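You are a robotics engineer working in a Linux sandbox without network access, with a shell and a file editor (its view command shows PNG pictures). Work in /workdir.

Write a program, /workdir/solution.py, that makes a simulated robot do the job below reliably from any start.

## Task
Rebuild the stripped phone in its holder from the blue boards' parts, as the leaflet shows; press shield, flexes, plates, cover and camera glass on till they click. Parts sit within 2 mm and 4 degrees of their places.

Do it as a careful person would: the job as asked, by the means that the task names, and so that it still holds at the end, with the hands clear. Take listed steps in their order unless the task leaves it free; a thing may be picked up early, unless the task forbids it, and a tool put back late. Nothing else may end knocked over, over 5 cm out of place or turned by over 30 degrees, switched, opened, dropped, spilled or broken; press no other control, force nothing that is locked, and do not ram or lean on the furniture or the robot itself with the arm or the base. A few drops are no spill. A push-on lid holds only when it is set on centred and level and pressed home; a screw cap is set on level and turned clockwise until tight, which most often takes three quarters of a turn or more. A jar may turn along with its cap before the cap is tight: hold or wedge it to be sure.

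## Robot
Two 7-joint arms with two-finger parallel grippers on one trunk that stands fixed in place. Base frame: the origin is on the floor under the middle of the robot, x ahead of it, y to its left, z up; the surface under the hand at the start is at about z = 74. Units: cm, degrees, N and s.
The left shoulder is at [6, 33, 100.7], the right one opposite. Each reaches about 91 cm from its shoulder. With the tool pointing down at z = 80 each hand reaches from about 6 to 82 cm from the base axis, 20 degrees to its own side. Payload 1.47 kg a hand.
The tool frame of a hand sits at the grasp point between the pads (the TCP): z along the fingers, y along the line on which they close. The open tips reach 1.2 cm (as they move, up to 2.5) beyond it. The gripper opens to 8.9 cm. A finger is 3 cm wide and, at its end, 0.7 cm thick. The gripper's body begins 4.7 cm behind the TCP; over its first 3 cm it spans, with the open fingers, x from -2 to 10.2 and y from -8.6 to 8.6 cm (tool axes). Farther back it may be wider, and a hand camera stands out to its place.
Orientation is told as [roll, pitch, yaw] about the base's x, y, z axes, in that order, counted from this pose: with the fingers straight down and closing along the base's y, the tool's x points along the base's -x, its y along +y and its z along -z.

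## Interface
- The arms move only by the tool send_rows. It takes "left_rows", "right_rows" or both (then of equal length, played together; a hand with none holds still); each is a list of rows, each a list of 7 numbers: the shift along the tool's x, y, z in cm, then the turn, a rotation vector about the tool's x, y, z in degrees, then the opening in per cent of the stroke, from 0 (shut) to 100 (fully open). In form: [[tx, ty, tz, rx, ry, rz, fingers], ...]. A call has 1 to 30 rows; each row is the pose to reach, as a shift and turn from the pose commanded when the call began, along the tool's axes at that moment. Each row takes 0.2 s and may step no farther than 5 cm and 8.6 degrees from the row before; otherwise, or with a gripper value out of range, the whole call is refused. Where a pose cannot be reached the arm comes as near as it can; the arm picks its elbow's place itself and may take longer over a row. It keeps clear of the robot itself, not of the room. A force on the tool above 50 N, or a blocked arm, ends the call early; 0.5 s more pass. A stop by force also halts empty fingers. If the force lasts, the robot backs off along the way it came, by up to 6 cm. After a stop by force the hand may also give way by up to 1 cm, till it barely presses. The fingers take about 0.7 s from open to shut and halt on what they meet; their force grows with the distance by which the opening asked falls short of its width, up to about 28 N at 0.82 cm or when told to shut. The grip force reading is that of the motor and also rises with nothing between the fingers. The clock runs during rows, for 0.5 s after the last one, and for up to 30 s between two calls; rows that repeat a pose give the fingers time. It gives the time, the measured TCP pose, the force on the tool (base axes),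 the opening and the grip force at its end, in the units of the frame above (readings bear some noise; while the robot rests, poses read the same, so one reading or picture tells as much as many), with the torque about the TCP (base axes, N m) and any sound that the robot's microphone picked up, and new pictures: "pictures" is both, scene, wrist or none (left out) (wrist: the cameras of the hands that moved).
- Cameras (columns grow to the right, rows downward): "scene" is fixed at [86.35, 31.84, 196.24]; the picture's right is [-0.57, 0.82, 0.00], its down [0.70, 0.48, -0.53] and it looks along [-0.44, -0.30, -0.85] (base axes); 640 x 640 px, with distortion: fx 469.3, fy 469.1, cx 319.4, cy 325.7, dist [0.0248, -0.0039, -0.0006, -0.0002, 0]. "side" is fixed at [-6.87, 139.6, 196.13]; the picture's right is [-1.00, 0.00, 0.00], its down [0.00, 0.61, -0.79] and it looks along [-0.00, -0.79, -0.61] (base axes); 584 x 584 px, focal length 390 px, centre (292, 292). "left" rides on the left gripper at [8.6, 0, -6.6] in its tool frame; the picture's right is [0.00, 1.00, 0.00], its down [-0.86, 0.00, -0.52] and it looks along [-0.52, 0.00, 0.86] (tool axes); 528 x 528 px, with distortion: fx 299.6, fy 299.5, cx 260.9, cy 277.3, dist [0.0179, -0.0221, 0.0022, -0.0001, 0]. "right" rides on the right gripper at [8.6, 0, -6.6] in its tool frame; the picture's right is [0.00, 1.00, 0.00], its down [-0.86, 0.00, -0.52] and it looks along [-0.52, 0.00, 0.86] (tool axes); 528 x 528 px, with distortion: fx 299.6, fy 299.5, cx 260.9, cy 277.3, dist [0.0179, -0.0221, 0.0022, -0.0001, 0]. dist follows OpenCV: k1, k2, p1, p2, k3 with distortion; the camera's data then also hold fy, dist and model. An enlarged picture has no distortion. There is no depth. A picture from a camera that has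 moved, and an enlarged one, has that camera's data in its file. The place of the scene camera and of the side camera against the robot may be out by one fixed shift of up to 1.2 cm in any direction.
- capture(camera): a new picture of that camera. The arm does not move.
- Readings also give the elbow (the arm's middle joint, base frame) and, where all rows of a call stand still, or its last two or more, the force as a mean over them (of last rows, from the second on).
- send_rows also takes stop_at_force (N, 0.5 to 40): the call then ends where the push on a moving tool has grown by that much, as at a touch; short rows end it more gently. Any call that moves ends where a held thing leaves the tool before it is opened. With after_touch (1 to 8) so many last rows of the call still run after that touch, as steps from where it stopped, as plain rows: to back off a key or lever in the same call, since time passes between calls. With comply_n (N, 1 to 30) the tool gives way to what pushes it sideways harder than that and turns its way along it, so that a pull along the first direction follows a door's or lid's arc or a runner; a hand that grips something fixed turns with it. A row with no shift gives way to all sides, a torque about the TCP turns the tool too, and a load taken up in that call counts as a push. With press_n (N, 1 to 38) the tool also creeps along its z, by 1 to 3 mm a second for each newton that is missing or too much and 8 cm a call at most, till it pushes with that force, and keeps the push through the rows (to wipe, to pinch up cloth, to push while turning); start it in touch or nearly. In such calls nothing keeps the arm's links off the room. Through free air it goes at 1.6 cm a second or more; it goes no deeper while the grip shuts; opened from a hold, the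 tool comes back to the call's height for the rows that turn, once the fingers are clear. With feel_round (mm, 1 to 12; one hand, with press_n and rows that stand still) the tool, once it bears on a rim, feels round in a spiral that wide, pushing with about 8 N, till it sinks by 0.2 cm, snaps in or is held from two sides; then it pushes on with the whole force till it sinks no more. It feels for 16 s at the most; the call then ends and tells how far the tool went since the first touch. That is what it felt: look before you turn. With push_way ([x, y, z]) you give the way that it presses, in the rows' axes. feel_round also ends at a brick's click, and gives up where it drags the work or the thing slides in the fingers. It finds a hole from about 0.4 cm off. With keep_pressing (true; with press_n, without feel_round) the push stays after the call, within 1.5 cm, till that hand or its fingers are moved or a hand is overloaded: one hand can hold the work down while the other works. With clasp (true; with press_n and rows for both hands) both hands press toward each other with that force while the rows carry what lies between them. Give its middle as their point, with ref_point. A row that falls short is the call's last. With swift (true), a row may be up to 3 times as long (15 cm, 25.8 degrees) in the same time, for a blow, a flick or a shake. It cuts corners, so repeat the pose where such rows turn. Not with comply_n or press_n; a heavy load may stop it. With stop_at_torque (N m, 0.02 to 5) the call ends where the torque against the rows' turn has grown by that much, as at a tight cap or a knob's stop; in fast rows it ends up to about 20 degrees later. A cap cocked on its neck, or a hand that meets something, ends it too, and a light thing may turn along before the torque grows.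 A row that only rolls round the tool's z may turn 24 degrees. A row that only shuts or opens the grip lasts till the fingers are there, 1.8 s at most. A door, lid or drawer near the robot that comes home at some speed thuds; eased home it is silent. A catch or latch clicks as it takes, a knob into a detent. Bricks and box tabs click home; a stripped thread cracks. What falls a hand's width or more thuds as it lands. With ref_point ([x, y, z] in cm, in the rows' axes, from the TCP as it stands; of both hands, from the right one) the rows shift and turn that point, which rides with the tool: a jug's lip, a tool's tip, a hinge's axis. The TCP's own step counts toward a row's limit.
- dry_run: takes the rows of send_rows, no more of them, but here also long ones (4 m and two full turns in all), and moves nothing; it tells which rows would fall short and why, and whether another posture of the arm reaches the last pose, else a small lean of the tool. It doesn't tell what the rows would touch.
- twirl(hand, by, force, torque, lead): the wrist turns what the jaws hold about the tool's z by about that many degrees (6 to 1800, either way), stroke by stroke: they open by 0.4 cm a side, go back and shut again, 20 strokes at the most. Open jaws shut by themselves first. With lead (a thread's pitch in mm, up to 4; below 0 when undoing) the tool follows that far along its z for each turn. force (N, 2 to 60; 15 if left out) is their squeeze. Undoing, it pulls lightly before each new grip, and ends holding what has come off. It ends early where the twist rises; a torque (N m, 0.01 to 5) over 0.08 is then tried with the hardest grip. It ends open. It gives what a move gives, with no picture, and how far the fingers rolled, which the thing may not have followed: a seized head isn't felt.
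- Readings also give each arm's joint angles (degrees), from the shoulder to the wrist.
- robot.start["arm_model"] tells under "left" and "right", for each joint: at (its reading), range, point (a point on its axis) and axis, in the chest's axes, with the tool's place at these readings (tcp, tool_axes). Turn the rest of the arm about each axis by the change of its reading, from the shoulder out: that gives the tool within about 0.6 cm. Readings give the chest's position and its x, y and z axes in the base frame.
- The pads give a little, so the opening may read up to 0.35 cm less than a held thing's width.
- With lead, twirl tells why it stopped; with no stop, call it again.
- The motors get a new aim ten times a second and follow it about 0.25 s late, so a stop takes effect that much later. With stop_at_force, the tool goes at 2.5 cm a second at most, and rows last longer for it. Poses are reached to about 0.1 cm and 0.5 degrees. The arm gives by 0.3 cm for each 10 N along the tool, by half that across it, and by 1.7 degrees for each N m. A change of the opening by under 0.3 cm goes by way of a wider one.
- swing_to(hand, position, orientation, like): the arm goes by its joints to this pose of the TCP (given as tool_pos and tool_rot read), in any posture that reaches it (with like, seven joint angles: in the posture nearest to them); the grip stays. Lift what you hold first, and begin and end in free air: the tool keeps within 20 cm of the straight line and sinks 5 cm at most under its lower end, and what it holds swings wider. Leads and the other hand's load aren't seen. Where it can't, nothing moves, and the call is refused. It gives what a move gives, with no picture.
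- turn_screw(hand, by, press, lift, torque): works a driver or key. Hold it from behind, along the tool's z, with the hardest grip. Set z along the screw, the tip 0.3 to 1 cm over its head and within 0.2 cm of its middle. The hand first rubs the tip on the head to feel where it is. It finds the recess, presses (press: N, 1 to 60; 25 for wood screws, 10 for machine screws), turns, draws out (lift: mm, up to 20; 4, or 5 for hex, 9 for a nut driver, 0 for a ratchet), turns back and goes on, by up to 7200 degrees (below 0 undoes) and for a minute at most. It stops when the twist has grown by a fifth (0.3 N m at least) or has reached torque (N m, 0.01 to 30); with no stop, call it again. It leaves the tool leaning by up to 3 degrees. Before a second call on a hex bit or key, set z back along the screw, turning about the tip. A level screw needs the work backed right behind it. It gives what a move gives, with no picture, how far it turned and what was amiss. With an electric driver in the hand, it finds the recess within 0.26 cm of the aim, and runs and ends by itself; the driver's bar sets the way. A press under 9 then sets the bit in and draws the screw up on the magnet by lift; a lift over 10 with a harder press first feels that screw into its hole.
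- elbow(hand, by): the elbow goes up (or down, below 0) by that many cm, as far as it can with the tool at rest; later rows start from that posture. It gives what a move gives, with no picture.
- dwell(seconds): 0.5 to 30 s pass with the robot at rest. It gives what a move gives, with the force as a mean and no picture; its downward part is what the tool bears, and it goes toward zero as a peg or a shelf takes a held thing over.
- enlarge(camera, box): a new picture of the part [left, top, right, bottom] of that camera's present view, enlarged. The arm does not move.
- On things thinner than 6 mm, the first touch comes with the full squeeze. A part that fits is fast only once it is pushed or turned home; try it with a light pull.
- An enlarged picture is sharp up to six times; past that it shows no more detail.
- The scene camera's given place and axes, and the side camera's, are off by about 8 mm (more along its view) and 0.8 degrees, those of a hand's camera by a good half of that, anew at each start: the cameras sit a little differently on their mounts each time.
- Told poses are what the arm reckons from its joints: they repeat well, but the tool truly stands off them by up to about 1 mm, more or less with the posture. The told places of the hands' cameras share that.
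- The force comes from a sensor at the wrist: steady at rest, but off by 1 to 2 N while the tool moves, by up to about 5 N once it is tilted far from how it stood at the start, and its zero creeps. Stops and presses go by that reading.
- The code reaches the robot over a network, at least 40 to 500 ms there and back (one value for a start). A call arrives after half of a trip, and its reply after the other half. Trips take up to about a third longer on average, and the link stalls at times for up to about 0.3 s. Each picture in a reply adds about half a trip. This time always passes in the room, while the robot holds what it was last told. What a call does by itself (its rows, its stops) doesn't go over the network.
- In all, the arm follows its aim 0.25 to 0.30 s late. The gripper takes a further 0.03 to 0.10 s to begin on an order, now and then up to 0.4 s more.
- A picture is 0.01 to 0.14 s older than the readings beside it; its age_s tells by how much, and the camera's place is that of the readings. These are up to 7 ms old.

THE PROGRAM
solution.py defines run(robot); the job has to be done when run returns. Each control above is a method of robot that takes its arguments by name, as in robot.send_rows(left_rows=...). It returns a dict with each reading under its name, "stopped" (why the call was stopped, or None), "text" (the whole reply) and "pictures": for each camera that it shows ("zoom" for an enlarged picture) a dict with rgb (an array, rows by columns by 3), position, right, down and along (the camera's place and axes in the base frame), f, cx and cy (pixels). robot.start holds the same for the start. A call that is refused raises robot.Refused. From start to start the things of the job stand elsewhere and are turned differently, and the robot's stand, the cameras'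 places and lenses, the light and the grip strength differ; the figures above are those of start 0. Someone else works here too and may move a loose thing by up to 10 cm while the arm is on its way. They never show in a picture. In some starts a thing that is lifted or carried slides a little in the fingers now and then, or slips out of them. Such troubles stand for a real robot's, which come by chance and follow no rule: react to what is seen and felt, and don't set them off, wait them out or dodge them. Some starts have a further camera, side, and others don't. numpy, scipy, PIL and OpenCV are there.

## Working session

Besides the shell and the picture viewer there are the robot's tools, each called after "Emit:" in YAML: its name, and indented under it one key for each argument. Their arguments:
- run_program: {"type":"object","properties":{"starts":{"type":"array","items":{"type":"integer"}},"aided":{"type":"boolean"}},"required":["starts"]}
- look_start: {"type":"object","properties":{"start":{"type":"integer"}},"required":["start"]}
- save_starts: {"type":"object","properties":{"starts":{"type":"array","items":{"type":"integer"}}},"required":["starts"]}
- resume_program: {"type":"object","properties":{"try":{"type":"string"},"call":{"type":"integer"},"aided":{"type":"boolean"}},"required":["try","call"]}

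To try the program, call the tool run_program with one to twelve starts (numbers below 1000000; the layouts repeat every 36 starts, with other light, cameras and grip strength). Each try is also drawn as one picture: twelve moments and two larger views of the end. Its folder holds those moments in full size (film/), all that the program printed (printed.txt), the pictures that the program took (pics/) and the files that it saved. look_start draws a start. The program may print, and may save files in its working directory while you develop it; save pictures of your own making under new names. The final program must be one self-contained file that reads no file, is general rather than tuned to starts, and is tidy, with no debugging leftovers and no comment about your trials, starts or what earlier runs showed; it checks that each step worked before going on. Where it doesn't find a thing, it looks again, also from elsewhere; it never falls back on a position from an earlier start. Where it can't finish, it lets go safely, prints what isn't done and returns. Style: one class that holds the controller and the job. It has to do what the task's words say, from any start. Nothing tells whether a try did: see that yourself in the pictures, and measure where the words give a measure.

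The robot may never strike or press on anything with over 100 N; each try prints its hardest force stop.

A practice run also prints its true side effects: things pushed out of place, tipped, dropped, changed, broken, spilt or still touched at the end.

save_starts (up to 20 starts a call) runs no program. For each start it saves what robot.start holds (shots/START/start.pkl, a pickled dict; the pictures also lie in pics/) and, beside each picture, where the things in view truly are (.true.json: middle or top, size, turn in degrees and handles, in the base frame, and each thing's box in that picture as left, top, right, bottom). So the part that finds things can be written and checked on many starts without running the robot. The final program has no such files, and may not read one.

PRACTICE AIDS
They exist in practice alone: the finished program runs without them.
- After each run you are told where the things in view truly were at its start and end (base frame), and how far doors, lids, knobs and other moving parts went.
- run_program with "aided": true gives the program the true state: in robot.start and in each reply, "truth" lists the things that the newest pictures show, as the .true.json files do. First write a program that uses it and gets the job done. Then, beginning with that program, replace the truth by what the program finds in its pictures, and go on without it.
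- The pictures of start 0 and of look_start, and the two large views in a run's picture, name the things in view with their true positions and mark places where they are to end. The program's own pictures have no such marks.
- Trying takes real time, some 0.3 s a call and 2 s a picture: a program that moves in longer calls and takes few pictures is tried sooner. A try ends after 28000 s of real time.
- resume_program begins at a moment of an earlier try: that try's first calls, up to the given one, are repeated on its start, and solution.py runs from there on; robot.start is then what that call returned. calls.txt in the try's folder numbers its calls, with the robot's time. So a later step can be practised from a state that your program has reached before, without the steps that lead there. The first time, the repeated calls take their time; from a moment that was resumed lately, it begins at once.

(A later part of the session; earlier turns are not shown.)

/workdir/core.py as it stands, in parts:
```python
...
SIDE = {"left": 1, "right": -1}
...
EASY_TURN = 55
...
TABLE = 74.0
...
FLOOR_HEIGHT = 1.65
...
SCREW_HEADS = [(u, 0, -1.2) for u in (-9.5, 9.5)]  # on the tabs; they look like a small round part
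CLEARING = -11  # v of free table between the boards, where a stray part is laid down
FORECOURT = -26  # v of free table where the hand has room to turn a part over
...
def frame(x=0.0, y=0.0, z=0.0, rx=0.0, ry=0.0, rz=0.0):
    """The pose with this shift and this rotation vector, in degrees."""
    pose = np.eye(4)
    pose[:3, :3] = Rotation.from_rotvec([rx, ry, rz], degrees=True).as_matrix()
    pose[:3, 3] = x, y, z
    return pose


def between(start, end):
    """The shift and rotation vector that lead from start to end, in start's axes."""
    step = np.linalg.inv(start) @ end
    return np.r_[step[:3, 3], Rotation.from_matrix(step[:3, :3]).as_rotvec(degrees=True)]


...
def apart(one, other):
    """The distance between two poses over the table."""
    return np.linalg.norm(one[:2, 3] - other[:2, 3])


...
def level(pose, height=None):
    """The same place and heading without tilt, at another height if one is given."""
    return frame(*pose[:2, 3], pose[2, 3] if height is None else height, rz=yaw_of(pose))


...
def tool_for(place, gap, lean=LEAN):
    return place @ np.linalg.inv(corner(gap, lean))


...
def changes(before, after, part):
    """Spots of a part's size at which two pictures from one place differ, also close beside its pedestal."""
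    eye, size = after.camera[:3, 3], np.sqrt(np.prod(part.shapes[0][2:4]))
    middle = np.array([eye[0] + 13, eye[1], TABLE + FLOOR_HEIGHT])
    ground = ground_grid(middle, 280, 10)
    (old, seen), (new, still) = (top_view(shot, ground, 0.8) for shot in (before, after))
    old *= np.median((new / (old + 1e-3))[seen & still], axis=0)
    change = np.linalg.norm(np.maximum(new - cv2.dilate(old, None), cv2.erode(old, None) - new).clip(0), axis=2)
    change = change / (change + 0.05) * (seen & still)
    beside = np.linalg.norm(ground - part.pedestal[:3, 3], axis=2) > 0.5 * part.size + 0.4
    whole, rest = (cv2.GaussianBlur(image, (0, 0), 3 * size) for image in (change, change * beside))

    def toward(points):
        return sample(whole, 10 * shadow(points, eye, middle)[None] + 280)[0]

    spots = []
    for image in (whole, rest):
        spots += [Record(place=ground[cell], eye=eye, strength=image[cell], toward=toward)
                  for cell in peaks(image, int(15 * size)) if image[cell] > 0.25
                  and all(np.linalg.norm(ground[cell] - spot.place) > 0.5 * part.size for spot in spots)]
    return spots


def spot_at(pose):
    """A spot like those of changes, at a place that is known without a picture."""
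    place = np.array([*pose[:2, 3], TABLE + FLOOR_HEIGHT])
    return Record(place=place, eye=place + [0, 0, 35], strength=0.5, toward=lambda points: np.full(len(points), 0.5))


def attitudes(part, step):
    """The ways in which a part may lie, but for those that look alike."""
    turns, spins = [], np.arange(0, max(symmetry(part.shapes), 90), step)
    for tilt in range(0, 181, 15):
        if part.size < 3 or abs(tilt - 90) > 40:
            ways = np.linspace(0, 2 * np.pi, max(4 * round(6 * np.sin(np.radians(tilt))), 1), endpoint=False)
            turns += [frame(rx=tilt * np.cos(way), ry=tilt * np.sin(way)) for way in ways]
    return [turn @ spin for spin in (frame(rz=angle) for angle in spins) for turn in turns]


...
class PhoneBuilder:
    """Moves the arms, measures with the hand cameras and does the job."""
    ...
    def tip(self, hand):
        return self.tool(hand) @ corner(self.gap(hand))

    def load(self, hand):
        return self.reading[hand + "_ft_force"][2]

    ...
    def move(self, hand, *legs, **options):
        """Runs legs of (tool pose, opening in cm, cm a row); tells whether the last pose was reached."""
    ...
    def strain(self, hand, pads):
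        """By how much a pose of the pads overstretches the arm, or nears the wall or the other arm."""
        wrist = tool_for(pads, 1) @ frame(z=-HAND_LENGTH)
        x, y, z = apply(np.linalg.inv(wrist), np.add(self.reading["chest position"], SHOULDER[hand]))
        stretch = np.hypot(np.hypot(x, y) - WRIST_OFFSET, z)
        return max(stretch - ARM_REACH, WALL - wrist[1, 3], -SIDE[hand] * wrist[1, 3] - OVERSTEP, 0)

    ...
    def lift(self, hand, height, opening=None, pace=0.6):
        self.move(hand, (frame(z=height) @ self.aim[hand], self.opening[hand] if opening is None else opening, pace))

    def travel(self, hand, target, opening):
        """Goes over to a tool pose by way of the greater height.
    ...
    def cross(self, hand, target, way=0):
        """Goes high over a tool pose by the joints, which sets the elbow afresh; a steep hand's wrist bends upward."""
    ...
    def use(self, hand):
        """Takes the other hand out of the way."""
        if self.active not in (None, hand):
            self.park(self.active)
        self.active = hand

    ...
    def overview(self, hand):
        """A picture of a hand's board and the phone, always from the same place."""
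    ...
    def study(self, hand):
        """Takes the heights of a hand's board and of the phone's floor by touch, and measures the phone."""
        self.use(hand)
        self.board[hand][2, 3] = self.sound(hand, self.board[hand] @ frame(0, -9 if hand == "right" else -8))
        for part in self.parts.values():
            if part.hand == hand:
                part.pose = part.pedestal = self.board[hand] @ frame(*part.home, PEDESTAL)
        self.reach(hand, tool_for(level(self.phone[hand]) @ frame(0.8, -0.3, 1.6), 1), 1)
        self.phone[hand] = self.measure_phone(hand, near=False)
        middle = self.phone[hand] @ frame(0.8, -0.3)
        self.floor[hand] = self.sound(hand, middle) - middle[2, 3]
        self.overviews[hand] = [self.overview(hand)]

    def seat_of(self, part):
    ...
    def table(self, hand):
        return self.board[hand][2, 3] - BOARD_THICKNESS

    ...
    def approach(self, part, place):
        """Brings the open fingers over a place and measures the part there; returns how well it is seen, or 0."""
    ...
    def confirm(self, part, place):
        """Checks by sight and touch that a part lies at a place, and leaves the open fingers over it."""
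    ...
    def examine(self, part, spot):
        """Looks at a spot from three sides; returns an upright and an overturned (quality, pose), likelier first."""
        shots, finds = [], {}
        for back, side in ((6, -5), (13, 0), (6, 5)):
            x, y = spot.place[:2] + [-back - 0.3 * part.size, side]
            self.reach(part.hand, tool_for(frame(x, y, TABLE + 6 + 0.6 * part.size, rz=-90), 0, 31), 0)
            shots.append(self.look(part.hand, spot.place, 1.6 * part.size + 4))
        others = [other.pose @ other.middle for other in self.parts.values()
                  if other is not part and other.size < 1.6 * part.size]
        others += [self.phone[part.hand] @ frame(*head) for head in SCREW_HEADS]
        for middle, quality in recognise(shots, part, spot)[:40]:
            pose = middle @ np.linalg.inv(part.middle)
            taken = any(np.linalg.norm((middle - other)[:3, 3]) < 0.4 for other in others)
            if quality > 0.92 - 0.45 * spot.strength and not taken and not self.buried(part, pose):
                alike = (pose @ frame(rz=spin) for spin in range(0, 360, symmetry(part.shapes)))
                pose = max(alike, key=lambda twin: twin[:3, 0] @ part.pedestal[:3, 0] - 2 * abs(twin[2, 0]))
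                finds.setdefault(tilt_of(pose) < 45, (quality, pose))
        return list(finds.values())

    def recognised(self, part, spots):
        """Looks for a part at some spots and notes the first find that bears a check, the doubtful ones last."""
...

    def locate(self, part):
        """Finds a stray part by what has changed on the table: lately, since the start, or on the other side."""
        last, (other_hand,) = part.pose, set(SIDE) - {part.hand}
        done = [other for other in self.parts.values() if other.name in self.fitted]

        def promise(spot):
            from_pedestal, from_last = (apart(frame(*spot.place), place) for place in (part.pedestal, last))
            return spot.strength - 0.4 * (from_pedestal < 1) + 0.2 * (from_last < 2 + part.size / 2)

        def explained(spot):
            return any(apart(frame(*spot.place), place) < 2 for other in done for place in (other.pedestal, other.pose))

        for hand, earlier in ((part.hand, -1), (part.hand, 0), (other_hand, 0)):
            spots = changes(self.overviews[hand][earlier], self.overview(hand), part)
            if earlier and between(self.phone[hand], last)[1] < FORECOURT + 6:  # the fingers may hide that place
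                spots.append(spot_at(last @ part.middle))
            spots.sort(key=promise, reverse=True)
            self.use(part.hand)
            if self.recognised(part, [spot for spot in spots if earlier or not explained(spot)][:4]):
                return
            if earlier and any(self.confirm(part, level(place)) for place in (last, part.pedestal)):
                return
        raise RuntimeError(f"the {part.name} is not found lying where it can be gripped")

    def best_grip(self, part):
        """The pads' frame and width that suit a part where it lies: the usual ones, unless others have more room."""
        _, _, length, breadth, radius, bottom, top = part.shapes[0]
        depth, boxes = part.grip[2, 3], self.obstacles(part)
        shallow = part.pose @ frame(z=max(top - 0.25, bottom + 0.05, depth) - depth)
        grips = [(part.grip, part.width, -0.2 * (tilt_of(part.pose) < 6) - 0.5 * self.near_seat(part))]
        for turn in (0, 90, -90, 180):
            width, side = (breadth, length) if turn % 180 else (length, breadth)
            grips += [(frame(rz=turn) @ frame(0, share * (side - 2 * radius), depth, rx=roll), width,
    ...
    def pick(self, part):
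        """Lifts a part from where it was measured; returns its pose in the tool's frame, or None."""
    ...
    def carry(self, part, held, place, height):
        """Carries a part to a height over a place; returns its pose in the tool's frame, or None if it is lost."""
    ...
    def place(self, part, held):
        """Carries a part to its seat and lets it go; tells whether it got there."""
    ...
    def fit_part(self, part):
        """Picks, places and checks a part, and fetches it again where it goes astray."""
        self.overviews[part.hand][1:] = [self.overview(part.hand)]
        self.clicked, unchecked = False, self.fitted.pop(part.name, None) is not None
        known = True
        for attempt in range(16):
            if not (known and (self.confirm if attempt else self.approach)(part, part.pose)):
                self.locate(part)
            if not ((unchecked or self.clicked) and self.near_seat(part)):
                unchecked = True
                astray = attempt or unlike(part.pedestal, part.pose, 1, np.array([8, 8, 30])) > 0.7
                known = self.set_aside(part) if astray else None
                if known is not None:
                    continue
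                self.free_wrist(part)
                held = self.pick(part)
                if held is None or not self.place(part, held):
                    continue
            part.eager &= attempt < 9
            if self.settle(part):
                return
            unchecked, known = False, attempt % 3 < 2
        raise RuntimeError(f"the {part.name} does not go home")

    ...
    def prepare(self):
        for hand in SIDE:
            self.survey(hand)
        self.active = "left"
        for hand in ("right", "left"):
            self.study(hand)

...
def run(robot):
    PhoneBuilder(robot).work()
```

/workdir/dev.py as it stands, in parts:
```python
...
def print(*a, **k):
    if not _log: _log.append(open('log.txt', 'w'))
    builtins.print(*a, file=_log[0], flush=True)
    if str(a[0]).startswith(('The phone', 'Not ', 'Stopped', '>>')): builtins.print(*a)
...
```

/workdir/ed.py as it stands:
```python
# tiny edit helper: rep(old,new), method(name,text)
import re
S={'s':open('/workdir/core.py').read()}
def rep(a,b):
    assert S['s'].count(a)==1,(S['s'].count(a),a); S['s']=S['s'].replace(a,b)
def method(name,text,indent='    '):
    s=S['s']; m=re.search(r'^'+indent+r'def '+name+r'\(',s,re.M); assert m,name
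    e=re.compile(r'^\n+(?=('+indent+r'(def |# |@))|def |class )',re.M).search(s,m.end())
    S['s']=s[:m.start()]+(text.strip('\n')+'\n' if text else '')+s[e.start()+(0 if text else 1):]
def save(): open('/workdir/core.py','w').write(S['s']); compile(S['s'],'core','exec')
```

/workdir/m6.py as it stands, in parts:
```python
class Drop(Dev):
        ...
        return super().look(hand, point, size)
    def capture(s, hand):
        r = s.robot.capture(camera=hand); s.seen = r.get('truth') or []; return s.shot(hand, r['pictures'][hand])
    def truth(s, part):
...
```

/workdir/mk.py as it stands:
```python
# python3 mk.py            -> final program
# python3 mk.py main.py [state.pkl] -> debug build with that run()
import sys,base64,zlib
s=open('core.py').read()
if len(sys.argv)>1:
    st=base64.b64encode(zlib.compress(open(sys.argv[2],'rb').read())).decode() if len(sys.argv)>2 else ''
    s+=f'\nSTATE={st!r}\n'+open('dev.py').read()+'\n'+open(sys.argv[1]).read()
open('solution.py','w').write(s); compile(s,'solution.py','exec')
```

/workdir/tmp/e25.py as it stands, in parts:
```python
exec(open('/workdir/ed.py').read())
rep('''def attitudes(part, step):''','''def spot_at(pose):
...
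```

```bash
cd /workdir; cat > tmp/e26.py <<'EOF'
exec(open('/workdir/ed.py').read())
rep("strength=0.5, toward=lambda points: np.full(len(points), 0.5))","strength=0.7, toward=lambda points: np.full(len(points), 0.7))")
rep('''        for hand, earlier in ((part.hand, -1), (part.hand, 0), (other_hand, 0)):
            spots = changes(''','''        def in_reach(spot):
            return min(self.strain(part.hand, frame(*spot.place, rz=side * EASY_TURN / 2 - 90))
                       for side in range(-2, 3)) < 2 + part.size / 2

        for hand, earlier in ((part.hand, -1), (part.hand, 0), (other_hand, 0)):
            spots = changes(''')
rep("            spots.sort(key=promise, reverse=True)\n","            spots = sorted(filter(in_reach, spots), key=promise, reverse=True)\n")
save()
EOF
python3 tmp/e26.py; python3 - <<'EOF'
import sys,pickle,json,glob; sys.path.insert(0,'/workdir')
from core import *
b=PhoneBuilder(Record(start=pickle.load(open('shots/0/start.pkl','rb'))))
for hand in SIDE:
    print(hand,' x = 40..95')
    for y in range(45,-55,-5):
        print(f'{y:4d}',' '.join(f"{min(b.strain(hand, frame(x,y,75.65, rz=s*EASY_TURN/2-90)) for s in range(-2,3)):4.0f}" for x in range(40,100,5)))
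EOF
sed -e 's/^    b = Drop.*/    b = Drop(robot); b.tilts = {}; rng = np.random.default_rng(int(abs(robot.start["left_tool_pos"][0]) * 100))/' m4.py | sed -n '1,/^    b = Drop/p' > m11.py; cat >> m11.py <<'EOF'
    b.todo = {}; b.prepare(); part = b.parts['coin motor']; hand = part.hand
    b.use(hand); b.approach(part, part.pose); held = b.pick(part)
    spot = level(b.phone[hand] @ frame(5.5, FORECOURT), b.table(hand))
    held = b.carry(part, held, frame(z=.5) @ spot, 3.5)
    t = b.tip(hand); there = t @ frame(rx=-68) @ np.linalg.inv(t) @ b.aim[hand]
    b.travel(hand, there, b.opening[hand]); b.move(hand, (frame(z=-1.2) @ there, b.opening[hand], .5))
    b.move(hand, (b.aim[hand], 1.5, 1), (b.aim[hand], 1.5, 1)); b.lift(hand, 4)
    part.pose = spot @ frame(rx=-80); n0 = b.robot.n
    capture = b.capture
    def limited(h):
        if b.robot.n - n0 > 260: raise RuntimeError('call budget of the harness')
        return capture(h)
    b.capture = limited
    try: b.fit_part(part); res = 'ok'
    except (RuntimeError, robot.Refused) as e: res = 'FAIL ' + str(e)
    print('>>', b.tilts, res, b.robot.n - n0)
    raise SystemError('end of harness')
EOF
python3 mk.py m11.py
```

```text
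left  x = 40..95
  45    0    0    0    0    0    0    0    0    0    0    0    3
  40    0    0    0    0    0    0    0    0    0    0    0    3
  35    0    0    0    0    0    0    0    0    0    0    0    2
  30    0    0    0    0    0    0    0    0    0    0    0    2
  25    0    0    0    0    0    0    0    0    0    0    0    3
  20    0    0    0    0    0    0    0    0    0    0    0    3
  15    0    0    0    0    0    0    0    0    0    0    0    4
  10    0    0    0    0    0    0    0    0    0    0    1    5
   5    0    0    0    0    0    0    0    0    0    0    2    7
   0    0    0    0    0    0    0    0    0    0    0    4    8
  -5    0    0    0    0    0    0    0    0    0    1    5   10
 -10    0    0    0    0    0    0    0    0    0    3    8   12
 -15    0    0    0    0    0    0    0    0    2    6   10   14
 -20    0    0    0    0    0    0    0    0    4    8   13   17
 -25    0    0    0    0    0    0    0    4    7   11   15   19
 -30    0    0    0    0    0    0    3    7   11   14   18   22
 -35    3    3    3    3    3    3    7   10   14   18   21   25
 -40    8    8    8    8    8    8   10   14   17   21   25   28
 -45   13   13   13   13   13   13   14   17   21   24   28   32
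 -50   18   18   18   18   18   18   18   21   24   28   31   35
right  x = 40..95
  45   13   13   13   13   13   13   14   17   21   24   28   32
  40    8    8    8    8    8    8   10   14   17   21   25   28
  35    3    3    3    3    3    3    7   10   14   18   21   25
  30    0    0    0    0    0    0    3    7   11   14   18   22
  25    0    0    0    0    0    0    0    4    7   11   15   19
  20    0    0    0    0    0    0    0    0    4    8   12   17
  15    0    0    0    0    0    0    0    0    2    6   10   14
  10    0    0    0    0    0    0    0    0    0    3    8   12
   5    0    0    0    0    0    0    0    0    0    1    5   10
   0    0    0    0    0    0    0    0    0    0    0    4    8
  -5    0    0    0    0    0    0    0    0    0    0    2    7
 -10    0    0    0    0    0    0    0    0    0    0    1    5
 -15    0    0    0    0    0    0    0    0    0    0    0    4
 -20    0    0    0    0    0    0    0    0    0    0    0    3
 -25    0    0    0    0    0    0    0    0    0    0    0    3
 -30    0    0    0    0    0    0    0    0    0    0    0    2
 -35    0    0    0    0    0    0    0    0    0    0    0    2
 -40    0    0    0    0    0    0    0    0    0    0    0    3
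 -45    0    0    0    0    0    0    0    0    0    0    0    4
 -50    0    0    0    0    0    0    0    0    0    0    2    4
```

Emit:
run_program:
  starts: [170,173]
  aided: true

```text
start 170: the program crashed; ended at 102 s after 67 calls; force stops 0; side effects: none; picture: runs/049_start170/film.png
truly, at the start (base frame, cm): green main board middle [62.3, 30.5, 75.5], turned -84.0 degrees; blue dock board middle [60.6, -6.8, 75.5], turned -89.0 degrees; ear speaker middle [54.8, 30.9, 75.5], turned -84.0 degrees; front camera middle [55.2, 26.8, 75.6], turned -84.0 degrees; main camera middle [55.6, 22.6, 75.7], turned -84.0 degrees; wide camera middle [59.5, 23.0, 75.7], turned -84.0 degrees; speaker box middle [60.7, -12.2, 75.6], turned -89.0 degrees; coin motor middle [60.9, -16.6, 75.5], turned -89.0 degrees; headphone jack middle [60.9, -20.6, 75.6], turned -89.0 degrees; slim battery middle [66.7, -8.0, 75.5], turned -89.0 degrees; charging coil middle [66.2, -18.3, 75.4], turned -89.0 degrees; chip shield middle [63.8, 24.6, 75.3], turned -84.0 degrees; long flex middle [72.4, -9.1, 75.2], turned -89.0 degrees; battery flex middle [71.2, -18.7, 75.2], turned -89.0 degrees; board cover plate middle [69.4, 30.4, 75.4], turned -84.0 degrees; dock cover plate middle [71.0, 24.8, 75.4], turned -84.0 degrees
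truly, at the end (base frame, cm): green main board middle [62.3, 30.5, 75.5], turned -84.0 degrees; blue dock board middle [60.6, -6.8, 75.5], turned -89.0 degrees; ear speaker middle [54.8, 30.9, 75.5], turned -84.0 degrees; front camera middle [55.2, 26.8, 75.6], turned -84.0 degrees; main camera middle [55.6, 22.6, 75.7], turned -84.0 degrees; wide camera middle [59.5, 23.0, 75.7], turned -84.0 degrees; speaker box middle [60.7, -12.2, 75.6], turned -89.0 degrees; coin motor middle [38.7, -2.3, 74.5], turned -140.0 degrees; slim battery middle [66.7, -8.0, 75.5], turned -89.0 degrees; charging coil middle [66.2, -18.3, 75.4], turned -89.0 degrees; chip shield middle [63.8, 24.6, 75.3], turned -84.0 degrees; long flex middle [72.4, -9.1, 75.2], turned -89.0 degrees; board cover plate middle [69.4, 30.4, 75.4], turned -84.0 degrees; dock cover plate middle [71.0, 24.8, 75.4], turned -84.0 degrees; purple back cover middle [80.7, -12.9, 75.8], turned -89.0 degrees; camera glass middle [77.1, 29.0, 75.5], turned -84.0 degrees
Traceback (most recent call last):
  File "solution.py", line 1540, in run
    try: b.fit_part(part); res = 'ok'
         ~~~~~~~~~~^^^^^^
  File "solution.py", line 1468, in fit_part
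    s.save(part.name); TAG[0] = part.name.replace(' ', '_'); return super().fit_part(part)
    ~~~~~~^^^^^^^^^^^
  File "solution.py", line 1466, in save
    pickle.dump(st, open(f'state_{s.robot.n:03d}.pkl', 'wb')); print(f'== {name}: state {s.robot.n} t={s.reading["t"]}')
    ~~~~~~~~~~~^^^^^^^^^^^^^^^^^^^^^^^^^^^^^^^^^^^^^^^^^^^^^^
AttributeError: Can't get local object 'run.<locals>.limited'

start 173: the program crashed; ended at 98 s after 62 calls; force stops 0; side effects: none; picture: runs/049_start173/film.png
truly, at the start (base frame, cm): green main board middle [64.9, 24.9, 75.5], turned -83.0 degrees; blue dock board middle [64.5, -10.1, 75.5], turned -104.0 degrees; ear speaker middle [57.4, 25.2, 75.5], turned -83.0 degrees; front camera middle [57.9, 21.0, 75.6], turned -83.0 degrees; main camera middle [58.4, 16.9, 75.7], turned -83.0 degrees; wide camera middle [62.2, 17.3, 75.7], turned -83.0 degrees; speaker box middle [63.2, -15.3, 75.6], turned -104.0 degrees; coin motor middle [62.2, -19.6, 75.5], turned -104.0 degrees; headphone jack middle [61.2, -23.5, 75.6], turned -104.0 degrees; slim battery middle [70.0, -12.9, 75.5], turned -104.0 degrees; charging coil middle [66.9, -22.6, 75.4], turned -104.0 degrees; chip shield middle [66.5, 19.0, 75.3], turned -83.0 degrees; long flex middle [75.2, -15.4, 75.2], turned -104.0 degrees; battery flex middle [71.6, -24.4, 75.2], turned -104.0 degrees; board cover plate middle [72.0, 24.9, 75.4], turned -83.0 degrees; dock cover plate middle [73.7, 19.3, 75.4], turned -83.0 degrees
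truly, at the end (base frame, cm): green main board middle [64.9, 24.9, 75.5], turned -83.0 degrees; blue dock board middle [64.5, -10.1, 75.5], turned -104.0 degrees; ear speaker middle [57.4, 25.2, 75.5], turned -83.0 degrees; front camera middle [57.9, 21.0, 75.6], turned -83.0 degrees; main camera middle [58.4, 16.9, 75.7], turned -83.0 degrees; wide camera middle [62.2, 17.3, 75.7], turned -83.0 degrees; speaker box middle [63.2, -15.3, 75.6], turned -104.0 degrees; coin motor middle [42.9, 1.2, 74.2], turned -171.0 degrees; slim battery middle [70.0, -12.9, 75.5], turned -104.0 degrees; charging coil middle [66.9, -22.6, 75.4], turned -104.0 degrees; chip shield middle [66.5, 19.0, 75.3], turned -83.0 degrees; long flex middle [75.2, -15.4, 75.2], turned -104.0 degrees; battery flex middle [71.6, -24.4, 75.2], turned -104.0 degrees; board cover plate middle [72.0, 24.9, 75.4], turned -83.0 degrees; dock cover plate middle [73.7, 19.3, 75.4], turned -83.0 degrees; purple back cover middle [82.2, -21.3, 75.8], turned -104.0 degrees
Traceback (most recent call last):
  File "solution.py", line 1540, in run
    try: b.fit_part(part); res = 'ok'
         ~~~~~~~~~~^^^^^^
  File "solution.py", line 1468, in fit_part
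    s.save(part.name); TAG[0] = part.name.replace(' ', '_'); return super().fit_part(part)
    ~~~~~~^^^^^^^^^^^
  File "solution.py", line 1466, in save
    pickle.dump(st, open(f'state_{s.robot.n:03d}.pkl', 'wb')); print(f'== {name}: state {s.robot.n} t={s.reading["t"]}')
    ~~~~~~~~~~~^^^^^^^^^^^^^^^^^^^^^^^^^^^^^^^^^^^^^^^^^^^^^^
AttributeError: Can't get local object 'run.<locals>.limited'
```

```bash
cd /workdir; diff core_v14.py core.py; tail -22 m11.py; ls runs | tail -4
```

```text
140a141
> SCREW_HEADS = [(u, 0, -1.2) for u in (-9.5, 9.5)]  # on the tabs; they look like a small round part
550a552,557
> def spot_at(pose):
>     """A spot like those of changes, at a place that is known without a picture."""
>     place = np.array([*pose[:2, 3], TABLE + FLOOR_HEIGHT])
>     return Record(place=place, eye=place + [0, 0, 35], strength=0.7, toward=lambda points: np.full(len(points), 0.7))
> 
> 
1039a1047
>         others += [self.phone[part.hand] @ frame(*head) for head in SCREW_HEADS]
1074a1083,1086
>         def in_reach(spot):
>             return min(self.strain(part.hand, frame(*spot.place, rz=side * EASY_TURN / 2 - 90))
>                        for side in range(-2, 3)) < 2 + part.size / 2
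> 
1076c1088,1091
<             spots = sorted(changes(self.overviews[hand][earlier], self.overview(hand), part), key=promise, reverse=True)
---
>             spots = changes(self.overviews[hand][earlier], self.overview(hand), part)
>             if earlier and between(self.phone[hand], last)[1] < FORECOURT + 6:  # the fingers may hide that place
>                 spots.append(spot_at(last @ part.middle))
>             spots = sorted(filter(in_reach, spots), key=promise, reverse=True)
    def place(s, part, held):
        if part.name in s.todo: s.armed = s.todo.pop(part.name)
        return super().place(part, held)
def run(robot):
    b = Drop(robot); b.tilts = {}; rng = np.random.default_rng(int(abs(robot.start["left_tool_pos"][0]) * 100))
    b.todo = {}; b.prepare(); part = b.parts['coin motor']; hand = part.hand
    b.use(hand); b.approach(part, part.pose); held = b.pick(part)
    spot = level(b.phone[hand] @ frame(5.5, FORECOURT), b.table(hand))
    held = b.carry(part, held, frame(z=.5) @ spot, 3.5)
    t = b.tip(hand); there = t @ frame(rx=-68) @ np.linalg.inv(t) @ b.aim[hand]
    b.travel(hand, there, b.opening[hand]); b.move(hand, (frame(z=-1.2) @ there, b.opening[hand], .5))
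    b.move(hand, (b.aim[hand], 1.5, 1), (b.aim[hand], 1.5, 1)); b.lift(hand, 4)
    part.pose = spot @ frame(rx=-80); n0 = b.robot.n
    capture = b.capture
    def limited(h):
        if b.robot.n - n0 > 260: raise RuntimeError('call budget of the harness')
        return capture(h)
    b.capture = limited
    try: b.fit_part(part); res = 'ok'
    except (RuntimeError, robot.Refused) as e: res = 'FAIL ' + str(e)
    print('>>', b.tilts, res, b.robot.n - n0)
    raise SystemError('end of harness')
047_start181
048_start170
049_start170
049_start173
```

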